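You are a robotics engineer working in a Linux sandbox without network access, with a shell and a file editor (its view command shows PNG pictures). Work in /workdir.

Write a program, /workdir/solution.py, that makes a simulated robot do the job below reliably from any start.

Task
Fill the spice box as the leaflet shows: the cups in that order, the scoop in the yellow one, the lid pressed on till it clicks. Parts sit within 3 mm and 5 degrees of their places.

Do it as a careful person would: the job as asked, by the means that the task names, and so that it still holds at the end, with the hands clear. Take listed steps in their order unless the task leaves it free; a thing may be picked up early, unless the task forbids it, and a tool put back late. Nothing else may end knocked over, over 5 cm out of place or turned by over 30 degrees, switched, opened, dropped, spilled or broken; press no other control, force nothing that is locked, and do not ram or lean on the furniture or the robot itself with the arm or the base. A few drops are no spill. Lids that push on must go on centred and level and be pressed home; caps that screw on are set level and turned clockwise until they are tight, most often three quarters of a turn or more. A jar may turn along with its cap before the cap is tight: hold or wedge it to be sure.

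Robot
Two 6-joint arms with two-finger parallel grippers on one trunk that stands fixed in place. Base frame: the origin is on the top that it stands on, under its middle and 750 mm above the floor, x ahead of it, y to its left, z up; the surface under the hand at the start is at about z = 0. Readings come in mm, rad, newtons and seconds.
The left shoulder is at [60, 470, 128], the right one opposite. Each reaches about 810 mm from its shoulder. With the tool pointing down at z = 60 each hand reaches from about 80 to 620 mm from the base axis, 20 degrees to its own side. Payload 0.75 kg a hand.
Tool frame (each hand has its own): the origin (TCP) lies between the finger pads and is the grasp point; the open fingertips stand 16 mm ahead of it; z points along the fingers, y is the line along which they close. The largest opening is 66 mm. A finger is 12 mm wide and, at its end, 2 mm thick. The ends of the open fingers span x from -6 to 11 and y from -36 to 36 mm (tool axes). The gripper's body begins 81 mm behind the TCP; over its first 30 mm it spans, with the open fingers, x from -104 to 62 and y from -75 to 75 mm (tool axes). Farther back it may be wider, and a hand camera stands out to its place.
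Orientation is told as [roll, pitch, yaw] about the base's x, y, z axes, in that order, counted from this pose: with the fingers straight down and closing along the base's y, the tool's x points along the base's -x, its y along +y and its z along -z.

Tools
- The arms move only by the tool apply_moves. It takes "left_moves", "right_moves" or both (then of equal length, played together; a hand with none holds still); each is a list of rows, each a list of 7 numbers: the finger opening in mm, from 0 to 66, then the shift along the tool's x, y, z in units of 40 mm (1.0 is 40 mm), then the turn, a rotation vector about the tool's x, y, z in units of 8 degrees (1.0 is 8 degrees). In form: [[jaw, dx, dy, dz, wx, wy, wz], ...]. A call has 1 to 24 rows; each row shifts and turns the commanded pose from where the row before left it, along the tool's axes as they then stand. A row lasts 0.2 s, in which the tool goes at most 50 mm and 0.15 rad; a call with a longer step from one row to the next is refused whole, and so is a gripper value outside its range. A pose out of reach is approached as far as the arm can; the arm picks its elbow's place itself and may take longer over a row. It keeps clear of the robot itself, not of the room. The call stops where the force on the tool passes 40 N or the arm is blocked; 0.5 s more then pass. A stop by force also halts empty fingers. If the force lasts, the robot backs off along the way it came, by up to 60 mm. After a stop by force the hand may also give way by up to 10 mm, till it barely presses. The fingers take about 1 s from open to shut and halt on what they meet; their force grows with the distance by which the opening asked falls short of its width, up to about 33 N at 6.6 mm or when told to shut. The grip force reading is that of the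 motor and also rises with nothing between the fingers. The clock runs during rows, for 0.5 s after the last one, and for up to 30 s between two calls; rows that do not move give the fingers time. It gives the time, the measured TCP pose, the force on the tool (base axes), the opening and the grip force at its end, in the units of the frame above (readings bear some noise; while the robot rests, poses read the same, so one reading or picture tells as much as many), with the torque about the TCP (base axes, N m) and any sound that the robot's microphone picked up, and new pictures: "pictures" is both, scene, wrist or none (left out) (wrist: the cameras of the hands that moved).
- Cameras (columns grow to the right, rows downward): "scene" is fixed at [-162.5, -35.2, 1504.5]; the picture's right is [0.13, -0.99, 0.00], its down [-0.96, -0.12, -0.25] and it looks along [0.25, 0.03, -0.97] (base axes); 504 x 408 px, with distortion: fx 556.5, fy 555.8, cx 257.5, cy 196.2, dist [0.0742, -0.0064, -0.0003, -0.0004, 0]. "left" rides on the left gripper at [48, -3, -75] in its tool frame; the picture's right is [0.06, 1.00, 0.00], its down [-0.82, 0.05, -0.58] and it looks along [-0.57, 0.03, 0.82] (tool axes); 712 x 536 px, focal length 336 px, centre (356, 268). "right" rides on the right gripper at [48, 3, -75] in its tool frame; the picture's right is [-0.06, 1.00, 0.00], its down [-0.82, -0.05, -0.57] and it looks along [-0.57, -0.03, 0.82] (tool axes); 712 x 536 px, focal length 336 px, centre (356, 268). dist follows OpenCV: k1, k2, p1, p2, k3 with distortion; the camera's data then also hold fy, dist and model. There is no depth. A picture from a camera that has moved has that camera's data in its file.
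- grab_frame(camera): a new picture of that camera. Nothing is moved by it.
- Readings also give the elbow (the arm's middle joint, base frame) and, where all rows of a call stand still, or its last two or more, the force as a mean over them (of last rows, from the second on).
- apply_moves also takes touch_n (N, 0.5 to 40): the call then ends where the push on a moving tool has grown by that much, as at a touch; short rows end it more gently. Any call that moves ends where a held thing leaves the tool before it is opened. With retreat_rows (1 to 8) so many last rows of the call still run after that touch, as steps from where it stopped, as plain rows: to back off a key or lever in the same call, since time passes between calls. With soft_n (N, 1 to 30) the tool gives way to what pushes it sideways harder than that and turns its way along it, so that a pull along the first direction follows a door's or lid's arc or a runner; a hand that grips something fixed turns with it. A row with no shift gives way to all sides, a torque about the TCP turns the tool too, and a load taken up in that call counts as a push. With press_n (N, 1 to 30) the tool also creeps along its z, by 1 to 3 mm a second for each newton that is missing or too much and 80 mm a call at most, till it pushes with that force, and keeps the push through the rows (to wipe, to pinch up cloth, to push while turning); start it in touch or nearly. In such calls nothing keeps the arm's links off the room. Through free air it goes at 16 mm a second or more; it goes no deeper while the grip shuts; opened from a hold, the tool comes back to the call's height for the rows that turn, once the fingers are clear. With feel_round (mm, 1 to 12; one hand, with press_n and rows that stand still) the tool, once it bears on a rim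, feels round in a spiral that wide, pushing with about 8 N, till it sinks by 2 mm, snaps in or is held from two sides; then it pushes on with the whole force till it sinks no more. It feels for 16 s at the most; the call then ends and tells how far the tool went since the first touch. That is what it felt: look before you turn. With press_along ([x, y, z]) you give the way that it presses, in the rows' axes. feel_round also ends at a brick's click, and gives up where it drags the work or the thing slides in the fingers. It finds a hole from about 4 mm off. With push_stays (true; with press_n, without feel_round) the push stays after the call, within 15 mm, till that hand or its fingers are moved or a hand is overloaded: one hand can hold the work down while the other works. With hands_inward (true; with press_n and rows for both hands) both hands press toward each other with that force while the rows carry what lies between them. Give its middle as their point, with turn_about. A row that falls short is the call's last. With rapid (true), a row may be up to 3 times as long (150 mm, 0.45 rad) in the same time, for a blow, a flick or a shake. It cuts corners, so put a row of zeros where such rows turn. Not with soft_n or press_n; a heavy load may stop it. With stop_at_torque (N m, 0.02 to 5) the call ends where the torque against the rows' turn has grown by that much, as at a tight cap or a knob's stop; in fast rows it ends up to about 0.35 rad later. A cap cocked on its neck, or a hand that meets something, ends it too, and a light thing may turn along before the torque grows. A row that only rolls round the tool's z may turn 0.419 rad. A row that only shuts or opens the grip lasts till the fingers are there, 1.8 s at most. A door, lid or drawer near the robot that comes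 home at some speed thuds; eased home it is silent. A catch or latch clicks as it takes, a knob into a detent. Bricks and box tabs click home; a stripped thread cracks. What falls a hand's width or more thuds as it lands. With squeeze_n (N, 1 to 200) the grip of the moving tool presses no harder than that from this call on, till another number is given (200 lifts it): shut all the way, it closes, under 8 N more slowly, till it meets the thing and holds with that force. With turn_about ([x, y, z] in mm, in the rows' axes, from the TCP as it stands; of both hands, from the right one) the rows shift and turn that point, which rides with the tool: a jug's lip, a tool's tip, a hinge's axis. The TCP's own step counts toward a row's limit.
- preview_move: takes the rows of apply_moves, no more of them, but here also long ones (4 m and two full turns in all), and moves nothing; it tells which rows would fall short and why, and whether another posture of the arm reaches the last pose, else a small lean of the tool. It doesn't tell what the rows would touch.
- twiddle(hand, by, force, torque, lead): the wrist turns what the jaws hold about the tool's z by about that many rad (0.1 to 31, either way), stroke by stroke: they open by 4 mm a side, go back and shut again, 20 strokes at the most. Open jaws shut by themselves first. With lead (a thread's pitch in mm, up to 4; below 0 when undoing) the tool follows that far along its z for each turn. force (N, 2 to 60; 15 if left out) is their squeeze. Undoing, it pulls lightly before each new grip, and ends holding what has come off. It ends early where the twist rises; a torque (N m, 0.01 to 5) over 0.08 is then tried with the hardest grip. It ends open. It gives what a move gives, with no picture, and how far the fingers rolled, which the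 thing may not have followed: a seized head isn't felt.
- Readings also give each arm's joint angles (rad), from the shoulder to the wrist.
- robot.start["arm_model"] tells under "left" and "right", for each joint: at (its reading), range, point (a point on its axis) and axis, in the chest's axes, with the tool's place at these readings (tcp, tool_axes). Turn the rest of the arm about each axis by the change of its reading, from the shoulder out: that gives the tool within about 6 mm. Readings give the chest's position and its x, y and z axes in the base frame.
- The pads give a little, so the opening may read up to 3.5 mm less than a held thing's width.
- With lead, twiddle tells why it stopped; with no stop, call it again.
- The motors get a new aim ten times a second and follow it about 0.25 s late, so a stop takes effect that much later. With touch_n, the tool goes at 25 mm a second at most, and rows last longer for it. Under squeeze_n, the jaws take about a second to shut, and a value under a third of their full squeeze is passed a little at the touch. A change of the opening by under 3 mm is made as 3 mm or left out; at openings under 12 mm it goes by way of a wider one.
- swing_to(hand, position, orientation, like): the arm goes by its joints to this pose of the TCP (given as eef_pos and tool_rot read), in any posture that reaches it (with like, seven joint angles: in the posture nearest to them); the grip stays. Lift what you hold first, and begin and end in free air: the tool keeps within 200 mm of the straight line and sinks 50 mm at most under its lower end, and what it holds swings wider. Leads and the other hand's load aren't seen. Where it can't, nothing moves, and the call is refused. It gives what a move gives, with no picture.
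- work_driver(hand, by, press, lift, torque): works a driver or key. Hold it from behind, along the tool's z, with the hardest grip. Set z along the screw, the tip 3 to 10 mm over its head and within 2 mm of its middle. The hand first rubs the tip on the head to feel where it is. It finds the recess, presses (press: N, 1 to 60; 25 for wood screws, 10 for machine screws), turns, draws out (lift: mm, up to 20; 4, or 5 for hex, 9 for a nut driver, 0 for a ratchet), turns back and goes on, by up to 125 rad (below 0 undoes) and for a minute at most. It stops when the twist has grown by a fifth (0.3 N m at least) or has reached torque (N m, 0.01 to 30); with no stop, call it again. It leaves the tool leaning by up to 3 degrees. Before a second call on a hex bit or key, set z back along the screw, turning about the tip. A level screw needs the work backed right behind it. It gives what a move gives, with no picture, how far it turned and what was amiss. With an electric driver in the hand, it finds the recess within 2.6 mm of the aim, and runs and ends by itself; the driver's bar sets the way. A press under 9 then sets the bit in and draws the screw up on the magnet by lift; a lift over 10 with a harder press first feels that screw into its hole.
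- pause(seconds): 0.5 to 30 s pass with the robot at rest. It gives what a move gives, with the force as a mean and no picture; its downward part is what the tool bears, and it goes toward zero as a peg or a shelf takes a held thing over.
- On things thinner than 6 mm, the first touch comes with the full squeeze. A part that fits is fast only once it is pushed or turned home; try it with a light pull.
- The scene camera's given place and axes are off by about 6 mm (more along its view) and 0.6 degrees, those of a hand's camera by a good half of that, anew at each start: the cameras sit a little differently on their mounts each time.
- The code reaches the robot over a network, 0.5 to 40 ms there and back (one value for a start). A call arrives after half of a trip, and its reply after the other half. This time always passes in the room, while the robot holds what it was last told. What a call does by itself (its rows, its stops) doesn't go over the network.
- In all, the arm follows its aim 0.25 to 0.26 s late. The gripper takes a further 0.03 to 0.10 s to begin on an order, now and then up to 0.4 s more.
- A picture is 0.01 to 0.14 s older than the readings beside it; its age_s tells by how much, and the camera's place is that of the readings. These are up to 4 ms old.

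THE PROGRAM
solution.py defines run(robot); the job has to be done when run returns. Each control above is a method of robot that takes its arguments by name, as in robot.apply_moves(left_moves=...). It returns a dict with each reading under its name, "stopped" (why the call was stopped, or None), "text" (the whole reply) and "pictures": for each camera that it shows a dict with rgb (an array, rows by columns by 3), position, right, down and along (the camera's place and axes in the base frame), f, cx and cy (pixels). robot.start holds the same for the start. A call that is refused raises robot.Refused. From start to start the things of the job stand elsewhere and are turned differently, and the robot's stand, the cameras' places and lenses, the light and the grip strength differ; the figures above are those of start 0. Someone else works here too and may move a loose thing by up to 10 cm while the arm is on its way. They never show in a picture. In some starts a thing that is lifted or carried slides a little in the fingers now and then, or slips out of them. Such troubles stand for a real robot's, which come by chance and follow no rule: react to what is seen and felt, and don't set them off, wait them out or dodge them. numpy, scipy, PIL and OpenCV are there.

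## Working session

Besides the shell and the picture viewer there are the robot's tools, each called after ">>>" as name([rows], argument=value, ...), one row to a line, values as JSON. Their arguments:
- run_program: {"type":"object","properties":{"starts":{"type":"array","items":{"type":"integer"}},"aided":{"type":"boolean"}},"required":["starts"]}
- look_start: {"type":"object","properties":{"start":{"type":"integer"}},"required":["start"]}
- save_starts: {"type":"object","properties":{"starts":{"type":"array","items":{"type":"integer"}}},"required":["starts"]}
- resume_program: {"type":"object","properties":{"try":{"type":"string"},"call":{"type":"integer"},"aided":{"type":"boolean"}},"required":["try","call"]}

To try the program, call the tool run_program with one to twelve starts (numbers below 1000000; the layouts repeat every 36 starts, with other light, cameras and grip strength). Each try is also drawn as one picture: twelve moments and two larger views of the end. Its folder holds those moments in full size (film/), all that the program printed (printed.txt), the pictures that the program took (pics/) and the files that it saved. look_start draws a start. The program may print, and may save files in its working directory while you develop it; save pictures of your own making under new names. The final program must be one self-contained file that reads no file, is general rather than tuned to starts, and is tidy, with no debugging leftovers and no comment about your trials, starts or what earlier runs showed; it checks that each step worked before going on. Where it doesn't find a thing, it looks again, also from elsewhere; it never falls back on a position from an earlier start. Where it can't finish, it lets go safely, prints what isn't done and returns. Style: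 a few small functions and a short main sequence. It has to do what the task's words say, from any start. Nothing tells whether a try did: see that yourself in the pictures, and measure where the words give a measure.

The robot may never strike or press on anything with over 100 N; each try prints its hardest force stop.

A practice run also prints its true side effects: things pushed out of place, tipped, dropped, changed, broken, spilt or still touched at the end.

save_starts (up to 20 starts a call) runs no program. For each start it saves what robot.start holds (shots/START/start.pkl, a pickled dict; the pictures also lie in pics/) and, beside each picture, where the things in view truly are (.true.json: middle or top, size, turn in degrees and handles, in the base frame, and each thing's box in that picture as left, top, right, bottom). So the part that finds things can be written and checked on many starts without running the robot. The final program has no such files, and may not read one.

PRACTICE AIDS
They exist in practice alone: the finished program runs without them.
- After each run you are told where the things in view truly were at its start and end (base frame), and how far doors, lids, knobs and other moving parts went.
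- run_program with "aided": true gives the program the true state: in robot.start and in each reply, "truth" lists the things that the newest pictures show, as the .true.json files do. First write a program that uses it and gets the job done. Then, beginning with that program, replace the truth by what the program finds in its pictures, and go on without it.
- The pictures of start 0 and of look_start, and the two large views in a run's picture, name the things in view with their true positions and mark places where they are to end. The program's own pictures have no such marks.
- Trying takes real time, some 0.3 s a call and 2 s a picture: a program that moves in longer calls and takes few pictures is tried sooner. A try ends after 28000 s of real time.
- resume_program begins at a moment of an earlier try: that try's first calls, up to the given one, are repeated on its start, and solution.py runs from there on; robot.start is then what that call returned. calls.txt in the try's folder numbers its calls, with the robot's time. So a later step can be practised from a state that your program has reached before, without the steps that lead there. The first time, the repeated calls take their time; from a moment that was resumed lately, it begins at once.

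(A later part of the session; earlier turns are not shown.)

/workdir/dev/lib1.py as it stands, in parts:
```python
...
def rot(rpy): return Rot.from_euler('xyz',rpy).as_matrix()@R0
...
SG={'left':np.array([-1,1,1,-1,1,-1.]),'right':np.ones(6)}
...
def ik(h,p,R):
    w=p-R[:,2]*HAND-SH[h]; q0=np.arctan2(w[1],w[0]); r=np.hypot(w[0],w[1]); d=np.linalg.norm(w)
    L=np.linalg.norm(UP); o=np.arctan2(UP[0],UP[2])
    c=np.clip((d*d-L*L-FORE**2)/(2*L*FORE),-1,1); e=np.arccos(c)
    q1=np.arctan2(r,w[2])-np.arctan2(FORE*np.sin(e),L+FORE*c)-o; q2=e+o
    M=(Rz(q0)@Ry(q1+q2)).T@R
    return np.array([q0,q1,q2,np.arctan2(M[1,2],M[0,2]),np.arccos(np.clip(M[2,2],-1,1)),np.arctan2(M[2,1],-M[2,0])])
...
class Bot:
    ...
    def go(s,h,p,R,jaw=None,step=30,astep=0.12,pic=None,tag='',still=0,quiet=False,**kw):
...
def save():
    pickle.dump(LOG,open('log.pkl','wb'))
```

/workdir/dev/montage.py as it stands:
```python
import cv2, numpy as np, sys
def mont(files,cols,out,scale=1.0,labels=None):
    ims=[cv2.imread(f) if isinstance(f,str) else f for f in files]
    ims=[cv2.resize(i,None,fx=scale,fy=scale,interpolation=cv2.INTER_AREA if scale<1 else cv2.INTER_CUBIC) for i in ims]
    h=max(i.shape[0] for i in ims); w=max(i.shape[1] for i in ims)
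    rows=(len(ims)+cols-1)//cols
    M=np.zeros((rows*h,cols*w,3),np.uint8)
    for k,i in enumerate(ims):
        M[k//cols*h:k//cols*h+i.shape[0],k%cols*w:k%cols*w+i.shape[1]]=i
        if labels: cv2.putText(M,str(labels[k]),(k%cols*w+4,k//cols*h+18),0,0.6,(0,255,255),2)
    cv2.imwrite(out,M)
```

View /workdir/dev/a.png

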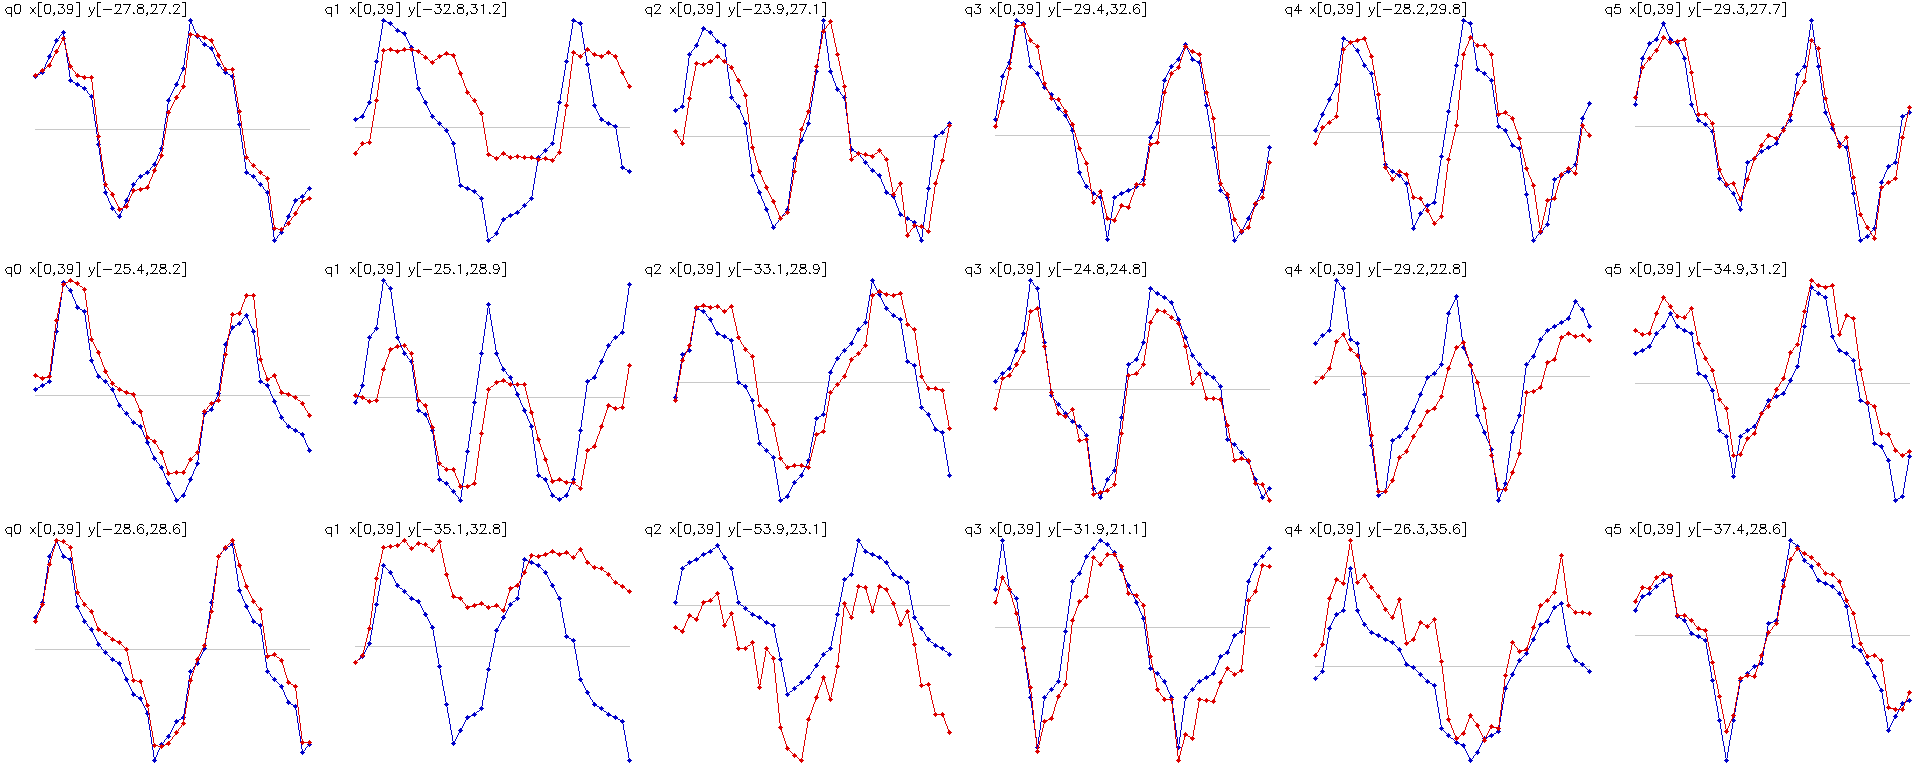

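```bash
cd /workdir; python3 -c "
import sys,pickle; sys.path.insert(0,'dev')
from lib1 import *
np.set_printoptions(precision=1)
L=pickle.load(open('runs/005_start1/log.pkl','rb'))
for tag in ('frleft310','frright310'):
    rs=[r for t,r in L if t==tag]; h=rs[0]['hand']
    Q=np.array([ik(h,np.array(r[h+'_eef_pos']),rot(r[h+'_tool_rot'])) for r in rs]); C=np.array([ik(h,*r['cmd']) for r in rs])
    J=np.array([np.array(r[h+'_joint angles'])[[0,1,3,4,5,6]]*SG[h] for r in rs])
    print('ik-joint std',1000*(Q-J).std(0),1000*(Q-J).mean(0))
    for i in range(1,24): print(1000*(C[i]-C[i-1]),'|',1000*(J[i]-J[i-1]),'|',1000*(J[i]-C[i]), np.array(rs[i][h+'_force']))
    print([r['right_eef_pos' if h=='left' else 'left_eef_pos'] for r in rs[::5]])
"
```

```text
ik-joint std [0.7 0.9 1.4 0.8 1.3 1. ] [-0.1 -0.3  0.3  0.6 -0.4 -1. ]
[ 1.  1.  1. 12.  4. 12.] | [2. 1. 0. 7. 2. 7.] | [ 0.9 -9.  -7.4 -7.  -5.2 -1.1] [-0.2 -1.4  2.2]
[ 4.  4. 12.  4.  4.  4.] | [ 0.  2.  7. 10.  5.  2.] | [ -3.1 -11.  -12.4  -1.   -4.2  -3.1] [ 0.8 -2.   3.1]
[ 4. 12.  2. 12.  4.  1.] | [ 5. 11. 11. 11.  0.  1.] | [ -2.1 -12.   -3.4  -2.   -8.2  -3.1] [-1.5  0.7  1.7]
[ 2. 12.  4. -1. 12.  4.] | [ 2. 14.  0.  0. 19.  4.] | [ -2.1 -10.   -7.4  -1.   -1.2  -3.1] [-2.3  2.6  1.1]
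[-12.  -1.  -1. -12.  -1.  -4.] | [-6.  0.  1. -5.  0.  0.] | [ 3.9 -9.  -5.4  6.  -0.2  0.9] [ 1.4 -2.7  3.8]
[-1. -2. -2. -2. -2. -1.] | [-1.  1.  0. -2.  0.  0.] | [ 3.9 -6.  -3.4  6.   1.8  1.9] [-5.1 10.7 -1.6]
[-1. -1. -1. -4. -4. -4.] | [-2.  0.  0. -9.  0.  0.] | [ 2.9 -5.  -2.4  1.   5.8  5.9] [-2.1  5.4  1.5]
[ -2.  -4. -12.  -2.  -2. -12.] | [ 0.  0. -1. -5. -3. -7.] | [ 4.9 -1.   8.6 -2.   4.8 10.9] [-5.4  9.6 -3.2]
[-12. -12.  -2.  -4. -12.  -4.] | [-16.  -1.  -4.   0. -11. -12.] | [ 0.9 10.   6.6  2.   5.8  2.9] [-1.1  2.3 -2. ]
[-12.  -4.  -4.  -2. -12.  -1.] | [-10.   0.  -5.  -4. -17.  -2.] | [ 2.9 14.   5.6  0.   0.8  1.9] [ 3.8 -4.  -1.2]
[ -4.  -4. -12.  -4.  -2.  -2.] | [ -4.   0. -14.  -3.  -2.   0.] | [ 2.9 18.   3.6  1.   0.8  3.9] [-2.4  6.5 -4.5]
[ -2.  -2.  -4. -12.  -1. -12.] | [ -3.   0.  -4.  -7.   0. -12.] | [ 1.9 20.   3.6  6.   1.8  3.9] [ 1.3 -1.  -1.8]
[ 4. -2. -4. -4. -2. -2.] | [ 0.  0.  0. -5. -3. -6.] | [-2.1 22.   7.6  5.   0.8 -0.1] [-1.3  2.8 -3.1]
[  4.  -4.  -4.  -2. -12.  -2.] | [ 5.  0. -5. -9. -6.  0.] | [-1.1 26.   6.6 -2.   6.8  1.9] [-1.7  2.3 -5.2]
[  2. -12.   2.  -1.   4.  -4.] | [ 0. -6. -5.  2.  0. -3.] | [-3.1 32.  -0.4  1.   2.8  2.9] [ 2.4 -3.7 -3.2]
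[  1.  -1.   2. -12.   2.  12.] | [ 0. -5.  0. -7. -1.  5.] | [-4.1 28.  -2.4  6.  -0.2 -4.1] [  6.6 -15.9   1.8]
[ 2. -1. 12. 12.  1.  1.] | [ 5. -2.  9.  0. -2.  7.] | [-1.1 27.  -5.4 -6.  -3.2  1.9] [  8.4 -14.5   1.6]
[ 4. -2.  4.  1. 12.  2.] | [ 4. -3. 12.  3.  0.  4.] | [ -1.1  26.    2.6  -4.  -15.2   3.9] [  8.5 -16.    0.5]
[ 12. -12.   4.   1.  12.   1.] | [ 10. -12.   3.   0.  16.   0.] | [ -3.1  26.    1.6  -5.  -11.2   2.9] [  6.8 -12.2   0.2]
[ 4.  2. 12.  1. 12.  1.] | [ 4.  0.  9.  6. 10.  0.] | [ -3.1  24.   -1.4  -0.  -13.2   1.9] [  7.7 -13.6   0.1]
[ 4.  4. 12.  2. 12.  4.] | [ 3.  0. 11.  1. 16.  1.] | [-4.1 20.  -2.4 -1.  -9.2 -1.1] [  7.4 -13.4   0.4]
[ 12.   1. -12.  12.  -1.   2.] | [12.  0.  1. 11.  7.  6.] | [-4.1 19.  10.6 -2.  -1.2  2.9] [-2.7  3.9 -6. ]
[ -4.   1.  -4.   4. -12.  12.] | [ 0. -2. -7.  0. -4.  7.] | [-0.1 16.   7.6 -6.   6.8 -2.1] [-2.4  4.1 -4.4]
[[300.7, -347.7, 247.0], [300.5, -347.9, 246.8], [300.3, -348.1, 246.8], [300.1, -348.1, 246.9], [300.0, -348.2, 247.1], [299.9, -348.2, 247.2], [299.8, -348.3, 247.4], [299.7, -348.7, 247.6]]
ik-joint std [0.6 1.2 2.1 0.8 1.4 0.9] [-0.  -0.5  0.5 -0.6 -0.8  0.8]
[ 4.  2. 12. 12.  2.  4.] | [3. 2. 0. 7. 2. 6.] | [ -1.1   0.3 -20.6  -8.    7.7   1.9] [1.3 1.  3.5]
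[ 12.   4.   2. -12.  12.   1.] | [11.  7.  7. -4. 12.  0.] | [ -2.1   3.3 -15.6  -0.    7.7   0.9] [ -6.2 -13.4  -3. ]
[ 4. 12.  1. -2.  4.  2.] | [ 6. 16. -4. -5.  5.  5.] | [ -0.1   7.3 -20.6  -3.    8.7   3.9] [ -6.5 -14.   -2.7]
[ -4.  12.   2. -12.   1.   2.] | [ 0. 10.  6. -9.  0.  0.] | [  3.9   5.3 -16.6   0.    7.7   1.9] [ -8.2 -15.9  -3.1]
[ -1.  -2.   1. -12.  12.   1.] | [-1.  2. -2. -8. 14. -2.] | [  3.9   9.3 -19.6   4.    9.7  -1.1] [ -8.  -17.7  -3.5]
[-12.  -4.   2. -12. -12. -12.] | [-12.   0.   3. -16. -12. -10.] | [  3.9  13.3 -18.6  -0.    9.7   0.9] [3.7 7.5 3.7]
[-4. -2. -4. 12. -4. -1.] | [-4.  0. -7.  7. -2. -2.] | [  3.9  15.3 -21.6  -5.   11.7  -0.1] [ -7.9 -15.7  -4.1]
[-2. -2. -4.  2. -2. -4.] | [-2.  0. -1.  2.  0.  0.] | [  3.9  17.3 -18.6  -5.   13.7   3.9] [ -7.4 -11.5  -3.4]
[ -4.  -1. -12.   2.  -1.  -1.] | [-3.  0. -9.  3. -3. -4.] | [  4.9  18.3 -15.6  -4.   11.7   0.9] [0.2 1.5 1.1]
[-2. -4. -2. 12. -1. -1.] | [-2.  0.  0.  5. -4. -1.] | [  4.9  22.3 -13.6 -11.    8.7   0.9] [-2.1 -5.  -2.6]
[ -2.  -4.  -2.  12.  -1. -12.] | [-2.  0. -2. 14. -1. -9.] | [  4.9  26.3 -13.6  -9.    8.7   3.9] [-4.9 -8.5 -3.9]
[ -1. -12.  -1.   2.  -2. -12.] | [-1.  0. -9.  5.  3. -9.] | [  4.9  38.3 -21.6  -6.   13.7   6.9] [-0.4  0.  -3. ]
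[ -4. -12.  -2.   4.  -4. -12.] | [  0.  -7.   7.   0. -10. -10.] | [  8.9  43.3 -12.6 -10.    7.7   8.9] [ 5.3  9.5 -0.9]
[ -4. -12.  -1.   2.  -1.  12.] | [-9. -9. -1.  9.  1.  3.] | [  3.9  46.3 -12.6  -3.    9.7  -0.1] [ 4.   7.5 -2.3]
[ -1.   4. -12.   2.  -2.  12.] | [  0.  -2. -21.   0.   2.  11.] | [  4.9  40.3 -21.6  -5.   13.7  -1.1] [-2.5 -5.  -4.3]
[ -4.   4. -12.  -1.  -2.   2.] | [ -7.  -1. -12.   2.   2.   1.] | [  1.9  35.3 -21.6  -2.   17.7  -2.1] [-3.3 -6.4 -4.9]
[-12.   1.   2.  -2.  -1.   2.] | [-11.   0.   0.   0.   0.   0.] | [  2.9  34.3 -23.6  -0.   18.7  -4.1] [ 2.3  3.6 -0.2]
[  4.   2.   2.  -4. -12.   1.] | [  0.   0.   0.  -2. -12.   6.] | [ -1.1  32.3 -25.6   2.   18.7   0.9] [2.  1.8 0.1]
[ 2. 12.  2. -4. -2. 12.] | [  0.   0.  10.  -5. -14.   8.] | [ -3.1  20.3 -17.6   1.    6.7  -3.1] [ 6.2 11.9  3.8]
[ 4. 12.  4. -4. -2.  1.] | [ 4.  0. 10. -4. -6.  4.] | [ -3.1   8.3 -11.6   1.    2.7  -0.1] [3.  3.4 2.5]
[ 1.  4.  4. -4. -1. 12.] | [ 2.  0.  2. -1.  4.  9.] | [ -2.1   4.3 -13.6   4.    7.7  -3.1] [ -9.5 -18.5  -4.7]
[ 12.   4.   2. -12.  -4.  12.] | [ 12.   3.   0. -12.   0.  10.] | [ -2.1   3.3 -15.6   4.   11.7  -5.1] [-3.9 -9.  -0.9]
[ 2.  2. 12. -1.  2. -2.] | [ 5.  2. 11. -7. -2.  2.] | [  0.9   3.3 -16.6  -2.    7.7  -1.1] [-2.8 -5.9 -0.2]
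[[298.8, 352.3, 250.0], [299.5, 352.3, 250.5], [299.7, 352.3, 250.7], [299.9, 352.3, 251.0], [300.0, 352.5, 251.2], [300.1, 352.5, 251.2], [300.2, 352.5, 251.1], [300.2, 352.5, 251.1]]
```

```bash
cd /workdir; cat > dev/e3.py <<'E'
def run(robot):
    b=Bot(robot); rng=np.random.default_rng(0)
    T={t['name']:np.array(t['centre']) for t in robot.start['truth']}
    B=T['spice box']
    b.go('right',[300,-350,250],rot([0,0,0]),jaw=0)
    b.go('left',[300,300,250],rot([0,0,0]),jaw=0)
    for h,s in (('left',1),('right',-1)):
        for x,y in ((300,250),(110,220),(200,250),(420,280)):
            b.go(h,[x,s*y,270],rot([0,0,0]),pic='wrist',tag='survey',still=2)
        b.go(h,[300,s*350,250],rot([0,0,0]))
    for h,s in (('left',1),('right',-1)):
        az=ik(h,B+[0,0,100],rot([0,0,0]))[0]
        for k,a in enumerate((0,0.9,1.8,2.7,1.3,0,-0.9,-1.8,-2.7,-1.3,0)):
            yaw=az+a; d=np.array([np.cos(yaw),np.sin(yaw),0])
            p=B*[1,1,0]-d*(55 if abs(a)<1.5 else 15)+[0,0,110+30*(k%2)]
            b.go(h,p,rot([0,0,yaw]),jaw=66 if k%2 else 0,pic='wrist',tag='box',still=3)
        b.go(h,[300,s*350,250],rot([0,0,0]))
    for n,c in T.items():
        if 'cup' in n:
            h='left' if c[1]>0 else 'right'
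            az=ik(h,c,rot([0,0,0]))[0]
            b.go(h,c+[0,0,150],rot([0,0,az]),jaw=66)
            for a in (0,1.2,-1.2):
                b.go(h,c+[0,0,70],rot([0,0,az+a]),pic='wrist',tag=n,still=1)
            b.go(h,c+[0,0,150],rot([0,0,az]))
    save()
E
cat dev/lib1.py dev/e3.py > solution.py
```

```text
(no output)
```

>>> run_program(starts=[1,2,14], aided=true)

```text
start 1: the program ran to its end; ended at 194 s after 71 calls; force stops 0; side effects: none; picture: runs/006_start1/film.png
truly, at the start (base frame, mm): turmeric cup middle [96.0, -241.0, 20.0], turned -155.0 degrees; chilli cup middle [148.0, 317.0, 20.0], turned 1.0 degrees; salt cup middle [372.0, -365.0, 20.0], turned 90.0 degrees; cardamom cup middle [132.0, 183.0, 20.0], turned 6.0 degrees; lentil cup middle [414.0, 173.0, 20.0], turned 117.0 degrees; mustard cup middle [372.0, 393.0, 20.0], turned 96.0 degrees; cumin cup middle [230.0, 422.0, 20.0], turned 95.0 degrees; spice scoop middle [205.0, -295.0, 5.0], turned 169.0 degrees; spice box lid middle [359.0, -205.0, 18.0], turned -102.0 degrees; spice box middle [310.0, 25.0, 23.0], turned -90.0 degrees; spice box leaflet middle [584.0, 25.0, 133.0], turned -90.0 degrees; rice tin middle [231.0, -490.0, 23.0], turned -90.0 degrees; stew tin middle [361.0, -500.0, 23.0], turned -90.0 degrees
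truly, at the end (base frame, mm): turmeric cup middle [96.0, -241.0, 20.0], turned -155.0 degrees; chilli cup middle [148.0, 317.0, 20.0], turned 1.0 degrees; salt cup middle [372.0, -365.0, 20.0], turned 90.0 degrees; cardamom cup middle [132.0, 183.0, 20.0], turned 6.0 degrees; lentil cup middle [414.0, 173.0, 20.0], turned 117.0 degrees; mustard cup middle [372.0, 393.0, 20.0], turned 96.0 degrees; cumin cup middle [230.0, 422.0, 20.0], turned 95.0 degrees; spice scoop middle [205.0, -295.0, 5.0], turned 169.0 degrees; spice box lid middle [359.0, -205.0, 18.0], turned -102.0 degrees; stew tin middle [361.0, -500.0, 23.0], turned -90.0 degrees; rice tin middle [231.0, -490.0, 23.0], turned -90.0 degrees; tiffin lid middle [483.0, -555.0, 18.0], turned -90.0 degrees; dal tin middle [376.0, -630.0, 23.0], turned -90.0 degrees; tiffin carrier middle [237.0, -630.0, 70.0], turned -90.0 degrees; pan lid middle [570.0, 485.0, 106.0], turned -94.0 degrees; clear tub middle [570.0, 485.0, 50.0], turned -94.0 degrees
 F [1.5, -1.1, 4.5] gap 66.0 0.1
salt cup right cmd [ 372. -365.   90.] err [-0.5  0.7 -0.4] [ 0.68 -0.26 -0.32] F [2.5, 0.8, 4.3] gap 66.0 0.0
salt cup right cmd [ 372. -365.   90.] err [-0.5  0.8 -0.7] [ 0.68 -0.18  0.13] F [-2.8, -0.2, -0.2] gap 66.0 0.1
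 right cmd [ 372. -365.  170.] err [ -1.1  -0.9 -10.8] [ 0.14  1.2  -0.33] F [0.0, 0.5, -6.1] gap 66.0 0.0
 left cmd [132. 183. 170.] err [-0.4  7.8 -0.1] [-0.35 -0.27  0.34] F [-1.7, 8.1, -2.4] gap 65.5 0.1
cardamom cup left cmd [132. 183.  90.] err [ 0.7 -2.4  5.5] [-1.24 -0.49  0.  ] F [0.6, -1.1, 4.9] gap 65.5 0.1
cardamom cup left cmd [132. 183.  90.] err [ 1.1 -0.4  2.5] [-0.88 -0.58  0.05] F [0.7, 0.2, 1.6] gap 65.5 0.0
cardamom cup left cmd [132. 183.  90.] err [ 1.3 -0.1  2.2] [-0.79 -0.57  0.29] F [-0.4, 4.1, -0.3] gap 65.5 0.0
 left cmd [132. 183. 170.] err [ 0.   2.6 -7.6] [ 0.88 -0.2  -0.17] F [1.0, -0.5, -6.9] gap 65.5 0.0
 left cmd [414. 173. 170.] err [-4.7 -0.2  0.7] [-0.37  0.01 -0.4 ] F [-10.2, 8.0, -4.8] gap 65.5 0.1
lentil cup left cmd [414. 173.  90.] err [-0.2 -3.1  5.6] [-0.59 -0.25 -0.23] F [2.2, -2.8, 5.8] gap 65.5 0.0
lentil cup left cmd [414. 173.  90.] err [-0.3 -1.7  2.6] [-0.74 -0.08 -0.22] F [-3.6, 1.6, 0.5] gap 65.5 0.1
lentil cup left cmd [414. 173.  90.] err [ 0.3 -0.4  1.7] [-0.62 -0.03 -0.17] F [0.4, 0.3, 2.1] gap 65.5 0.0
 left cmd [414. 173. 170.] err [ -0.3   0.7 -15. ] [ 0.73  1.48 -0.51] F [-0.8, 0.0, -6.8] gap 65.5 0.0
 left cmd [372. 393. 170.] err [ 1.4 -3.  -7.2] [-0.81  1.03 -0.17] F [9.4, -2.9, 2.5] gap 65.5 0.0
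mustard cup left cmd [372. 393.  90.] err [ 0.6 -2.1  4.3] [-1.25 -0.52 -0.07] F [0.8, -1.5, 4.5] gap 65.5 0.1
mustard cup left cmd [372. 393.  90.] err [ 0.7 -2.   1.3] [-1.12 -0.19 -0.46] F [-2.9, 0.3, 1.3] gap 65.5 0.1
mustard cup left cmd [372. 393.  90.] err [ 0.1 -2.1  0.6] [-1.21 -0.04  0.11] F [3.1, -0.6, 3.4] gap 65.5 0.0
 left cmd [372. 393. 170.] err [ -1.    0.1 -11.4] [-0.76  1.43 -0.62] F [-0.2, -0.8, -6.3] gap 65.5 0.0
 left cmd [230. 422. 170.] err [ 3.5  0.8 -1.3] [-1.19 -0.2   0.06] F [7.4, -0.2, 2.6] gap 65.5 0.1
cumin cup left cmd [230. 422.  90.] err [ 1.8 -1.4  2. ] [-1.22 -0.73  0.06] F [0.8, 0.3, 4.9] gap 65.5 0.1
cumin cup left cmd [230. 422.  90.] err [ 0.8 -1.6  0.7] [-1.38 -0.69  0.13] F [1.9, 1.2, 3.5] gap 65.5 0.0
cumin cup left cmd [230. 422.  90.] err [-0.1 -2.1 -0.4] [-1.17 -0.4   0.07] F [2.7, 0.0, 3.0] gap 65.5 0.1
 left cmd [230. 422. 170.] err [-0.7  0.3 -7.1] [-0.91  0.56 -0.33] F [2.1, 0.0, -6.7] gap 65.5 0.0

start 2: the program ran to its end; ended at 192 s after 71 calls; force stops 0; side effects: none; picture: runs/006_start2/film.png
truly, at the start (base frame, mm): turmeric cup middle [146.0, 79.0, 20.0], turned -169.0 degrees; chilli cup middle [31.0, 259.0, 20.0], turned 179.0 degrees; salt cup middle [83.0, -259.0, 20.0], turned 42.0 degrees; cardamom cup middle [154.0, -56.0, 20.0], turned 115.0 degrees; lentil cup middle [124.0, 182.0, 20.0], turned -121.0 degrees; mustard cup middle [295.0, 223.0, 20.0], turned -33.0 degrees; cumin cup middle [406.0, 361.0, 20.0], turned -152.0 degrees; spice scoop middle [89.0, -140.0, 5.0], turned 2.0 degrees; spice box lid middle [360.0, -187.0, 18.0], turned -93.0 degrees; spice box middle [310.0, 25.0, 23.0], turned -90.0 degrees; pan lid middle [570.0, 485.0, 106.0], turned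 -94.0 degrees; spice box leaflet middle [584.0, 25.0, 133.0], turned -90.0 degrees; clear tub middle [570.0, 485.0, 50.0], turned -94.0 degrees
truly, at the end (base frame, mm): turmeric cup middle [146.0, 79.0, 20.0], turned -169.0 degrees; chilli cup middle [31.0, 259.0, 20.0], turned 179.0 degrees; salt cup middle [154.0, -324.0, 20.0], turned 40.0 degrees; cardamom cup middle [154.0, -56.0, 20.0], turned 115.0 degrees; lentil cup middle [124.0, 182.0, 20.0], turned -121.0 degrees; mustard cup middle [295.0, 223.0, 20.0], turned -33.0 degrees; cumin cup middle [406.0, 361.0, 20.0], turned -152.0 degrees; spice scoop middle [89.0, -140.0, 5.0], turned 2.0 degrees; spice box lid middle [360.0, -187.0, 18.0], turned -93.0 degrees; pan lid middle [570.0, 485.0, 106.0], turned -94.0 degrees; clear tub middle [570.0, 485.0, 50.0], turned -94.0 degrees; spice box middle [310.0, 25.0, 23.0], turned -90.0 degrees; spice box leaflet middle [584.0, 25.0, 133.0], turned -90.0 degrees
0.07] F [-1.7, 0.4, 5.0] gap 66.0 0.1
salt cup right cmd [  83. -259.   90.] err [0.8 0.  1. ] [ 0.91 -0.6  -0.13] F [-0.3, -1.4, 3.2] gap 66.0 0.0
salt cup right cmd [  83. -259.   90.] err [ 1.3 -0.6  0. ] [ 0.71 -0.64  0.16] F [1.2, 1.3, 2.6] gap 66.0 0.2
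 right cmd [  83. -259.  170.] err [ 0.5 -1.6 -7.1] [-0.87 -0.54 -0.58] F [-0.9, 1.8, -6.7] gap 66.0 0.0
 right cmd [154. -56. 170.] err [-1.1 -2.4  0.2] [ 0.19 -0.45  0.31] F [-1.9, -11.4, -4.1] gap 66.0 0.0
cardamom cup right cmd [154. -56.  90.] err [-0.3  1.3  4.8] [ 0.58 -0.54  0.08] F [1.1, 2.3, 4.7] gap 66.0 0.0
cardamom cup right cmd [154. -56.  90.] err [0.9 0.  2.5] [ 0.57 -0.39 -0.26] F [-1.7, -4.3, 1.4] gap 66.0 0.0
cardamom cup right cmd [154. -56.  90.] err [0.6 0.1 1.6] [ 0.37 -0.52  0.09] F [-0.8, -6.6, 0.8] gap 66.0 0.1
 right cmd [154. -56. 170.] err [  1.1  -0.5 -15.4] [-1.54 -0.06 -0.43] F [0.0, -0.2, -7.7] gap 66.0 0.1
 left cmd [124. 182. 170.] err [-0.7  6.  -2.7] [ 0.65 -0.56 -0.51] F [-1.7, 7.8, -3.5] gap 65.5 0.1
lentil cup left cmd [124. 182.  90.] err [ 2.1 -0.2  2.2] [-0.36 -0.78 -0.33] F [0.1, -1.6, 5.6] gap 65.5 0.1
lentil cup left cmd [124. 182.  90.] err [2.4 0.2 0.8] [-0.29 -0.77 -0.17] F [1.0, -0.1, 1.1] gap 65.5 0.1
lentil cup left cmd [124. 182.  90.] err [1.2 0.4 0.6] [-0.11 -0.56  0.35] F [-0.6, 1.5, 1.8] gap 65.5 0.0
 left cmd [124. 182. 170.] err [  0.2   2.1 -10.3] [ 1.79 -0.14 -0.52] F [0.6, -0.9, -6.6] gap 65.5 0.0
 left cmd [295. 223. 170.] err [-3.1  2.6  0.3] [-0.1  -0.48 -0.67] F [-7.4, 7.1, -4.9] gap 65.5 0.0
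mustard cup left cmd [295. 223.  90.] err [ 2.4 -1.4  6. ] [-0.47 -0.84 -0.44] F [0.8, -1.8, 5.4] gap 65.5 0.1
mustard cup left cmd [295. 223.  90.] err [ 1.5 -0.8  2.5] [-0.43 -0.61 -0.56] F [2.0, -3.5, 3.8] gap 65.5 0.0
mustard cup left cmd [295. 223.  90.] err [0.6 0.1 2.1] [-0.17 -0.36 -0.04] F [-1.7, 0.8, 3.3] gap 65.5 0.1
 left cmd [295. 223. 170.] err [ -0.3   1.5 -12.6] [ 0.95  0.74 -0.39] F [1.0, -0.5, -6.4] gap 65.5 0.0
 left cmd [406. 361. 170.] err [-1.1  0.2 -0.1] [-0.25 -0.22 -0.51] F [-9.3, 3.0, -4.4] gap 65.5 0.0
cumin cup left cmd [406. 361.  90.] err [ 0.6 -0.4  3.9] [-0.52 -0.68 -0.34] F [2.6, -0.3, 4.8] gap 65.5 0.0
cumin cup left cmd [406. 361.  90.] err [0.4 0.  1.5] [-0.32 -0.4  -0.39] F [-2.2, 0.8, 3.0] gap 65.5 0.1
cumin cup left cmd [406. 361.  90.] err [ 0.4 -0.2  1.3] [-0.38 -0.31  0.47] F [-1.6, 0.7, 1.0] gap 65.5 0.0
 left cmd [406. 361. 170.] err [ -0.5   0.6 -13.5] [ 0.02  1.38 -0.73] F [0.2, -0.5, -7.7] gap 65.5 0.1

start 14: the program ran to its end; ended at 192 s after 71 calls; force stops 0; side effects: none; picture: runs/006_start14/film.png
truly, at the start (base frame, mm): turmeric cup middle [398.0, -348.0, 20.0], turned 180.0 degrees; chilli cup middle [275.0, 312.0, 20.0], turned -178.0 degrees; salt cup middle [116.0, -59.0, 20.0], turned -6.0 degrees; cardamom cup middle [225.0, -126.0, 20.0], turned -169.0 degrees; lentil cup middle [432.0, 252.0, 20.0], turned -19.0 degrees; mustard cup middle [159.0, 124.0, 20.0], turned -12.0 degrees; cumin cup middle [252.0, 202.0, 20.0], turned 84.0 degrees; spice scoop middle [147.0, -252.0, 5.0], turned 6.0 degrees; spice box lid middle [385.0, -210.0, 18.0], turned -90.0 degrees; spice box middle [310.0, 25.0, 23.0], turned -90.0 degrees; spice box leaflet middle [584.0, 25.0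, 133.0], turned -90.0 degrees; stew tin middle [361.0, -500.0, 23.0], turned -90.0 degrees; rice tin middle [231.0, -490.0, 23.0], turned -90.0 degrees; tiffin lid middle [483.0, -555.0, 18.0], turned -90.0 degrees
truly, at the end (base frame, mm): turmeric cup middle [398.0, -348.0, 20.0], turned 180.0 degrees; chilli cup middle [275.0, 312.0, 20.0], turned -178.0 degrees; salt cup middle [116.0, -59.0, 20.0], turned -6.0 degrees; cardamom cup middle [225.0, -126.0, 20.0], turned -169.0 degrees; lentil cup middle [432.0, 252.0, 20.0], turned -19.0 degrees; mustard cup middle [159.0, 124.0, 20.0], turned -12.0 degrees; cumin cup middle [252.0, 202.0, 20.0], turned 84.0 degrees; spice scoop middle [147.0, -252.0, 5.0], turned 6.0 degrees; spice box lid middle [385.0, -210.0, 18.0], turned -90.0 degrees; spice box middle [310.0, 25.0, 23.0], turned -90.0 degrees; spice box leaflet middle [584.0, 25.0, 133.0], turned -90.0 degrees; rice tin middle [231.0, -490.0, 23.0], turned -90.0 degrees; stew tin middle [361.0, -500.0, 23.0], turned -90.0 degrees; pan lid middle [570.0, 485.0, 106.0], turned -94.0 degrees; clear tub middle [570.0, 485.0, 50.0], turned -94.0 degrees
[0.4, 1.1, 3.8] gap 66.0 0.1
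salt cup right cmd [116. -59.  90.] err [ 2.1 -0.8  0.6] [ 0.07 -0.7  -0.19] F [0.2, -5.5, 0.9] gap 66.0 0.1
salt cup right cmd [116. -59.  90.] err [ 1.2 -0.6 -0.4] [ 0.04 -0.64  0.21] F [-0.1, -4.1, 0.1] gap 66.0 0.1
 right cmd [116. -59. 170.] err [  1.4  -0.5 -15.6] [-1.8  -0.44 -0.36] F [1.1, 1.3, -5.7] gap 66.0 0.1
 right cmd [ 225. -126.  170.] err [ 0.3  1.7 -9. ] [-1.2   0.    0.14] F [5.2, 10.3, 2.5] gap 66.0 0.1
cardamom cup right cmd [ 225. -126.   90.] err [ 1.5 -0.1  4.5] [ 0.5  -0.81  0.14] F [0.4, 1.0, 3.7] gap 66.0 0.0
cardamom cup right cmd [ 225. -126.   90.] err [1.6 0.  2. ] [ 0.34 -0.62 -0.15] F [-1.0, -1.9, 1.6] gap 66.0 0.0
cardamom cup right cmd [ 225. -126.   90.] err [ 1.4 -0.3  1.3] [ 0.13 -0.58  0.08] F [-1.7, -3.8, 1.3] gap 66.0 0.1
 right cmd [ 225. -126.  170.] err [  0.7  -1.5 -12.2] [-1.31  0.06 -0.54] F [0.1, 0.9, -6.7] gap 66.0 0.0
 left cmd [432. 252. 170.] err [-3.8  1.4  2. ] [-0.59  0.02 -0.34] F [-9.6, 5.0, -4.1] gap 66.0 0.0
lentil cup left cmd [432. 252.  90.] err [ 1.3 -1.1  6.9] [-0.74 -0.36 -0.11] F [1.0, -1.3, 4.3] gap 66.0 0.0
lentil cup left cmd [432. 252.  90.] err [ 0.4 -0.4  3.8] [-0.68 -0.25 -0.11] F [-0.5, 1.1, 3.1] gap 66.0 0.1
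lentil cup left cmd [432. 252.  90.] err [-0.4  0.1  2.6] [-0.66 -0.13  0.23] F [0.6, -0.5, 2.7] gap 66.0 0.1
 left cmd [432. 252. 170.] err [ -0.8   0.5 -14.2] [ 0.47  1.59 -0.33] F [0.0, 0.3, -6.0] gap 66.0 0.2
 left cmd [159. 124. 170.] err [ 1.5  3.1 -4.2] [ 0.61 -0.24  0.06] F [-1.7, 3.8, -4.6] gap 66.0 0.1
mustard cup left cmd [159. 124.  90.] err [ 1.9 -1.1  5.5] [-0.66 -0.61 -0.16] F [0.6, -1.0, 4.3] gap 66.0 0.1
mustard cup left cmd [159. 124.  90.] err [2. 0. 3.] [-0.59 -0.75 -0.05] F [0.2, -0.5, 3.2] gap 66.0 0.1
mustard cup left cmd [159. 124.  90.] err [0.9 0.2 2.7] [-0.44 -0.55  0.06] F [-0.9, 0.5, 1.9] gap 66.0 0.0
 left cmd [159. 124. 170.] err [  1.    2.  -10.6] [ 1.2  -0.26 -0.4 ] F [0.8, -1.2, -6.8] gap 66.0 0.0
 left cmd [252. 202. 170.] err [-0.7 -1.8 -3.8] [ 0.53  0.24 -0.22] F [5.9, -8.5, 0.8] gap 66.0 0.1
cumin cup left cmd [252. 202.  90.] err [ 0.7 -1.4  6.3] [-0.68 -0.63 -0.11] F [0.8, -1.3, 4.9] gap 66.0 0.0
cumin cup left cmd [252. 202.  90.] err [ 1.5 -0.4  3.7] [-0.65 -0.7   0.12] F [0.7, -1.2, 2.7] gap 66.0 0.0
cumin cup left cmd [252. 202.  90.] err [ 0.8 -0.1  3. ] [-0.63 -0.55  0.53] F [0.3, 0.7, 0.9] gap 66.0 0.0
 left cmd [252. 202. 170.] err [-0.4  1.3 -8.4] [ 0.95  0.54 -0.22] F [-0.3, -1.1, -6.4] gap 66.0 0.1
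```

```bash
ls /workdir/runs
```

```text
002_start1
004_start1
005_start1
006_start1
006_start14
006_start2
```

```bash
cd /workdir; python3 -c "
import sys,pickle; sys.path.insert(0,'dev')
from montage import *
L=pickle.load(open('runs/006_start14/log.pkl','rb'))
I=[r['pictures'][r['hand']]['rgb'][...,::-1].copy() for t,r in L if t=='survey']
B=[r['pictures'][r['hand']]['rgb'][...,::-1].copy() for t,r in L if t=='box']
mont([I[0],I[1],I[4],I[5],B[0],B[1],B[3],B[13],B[18]],3,'dev/a.png',0.85)
"
```

```text
(no output)
```

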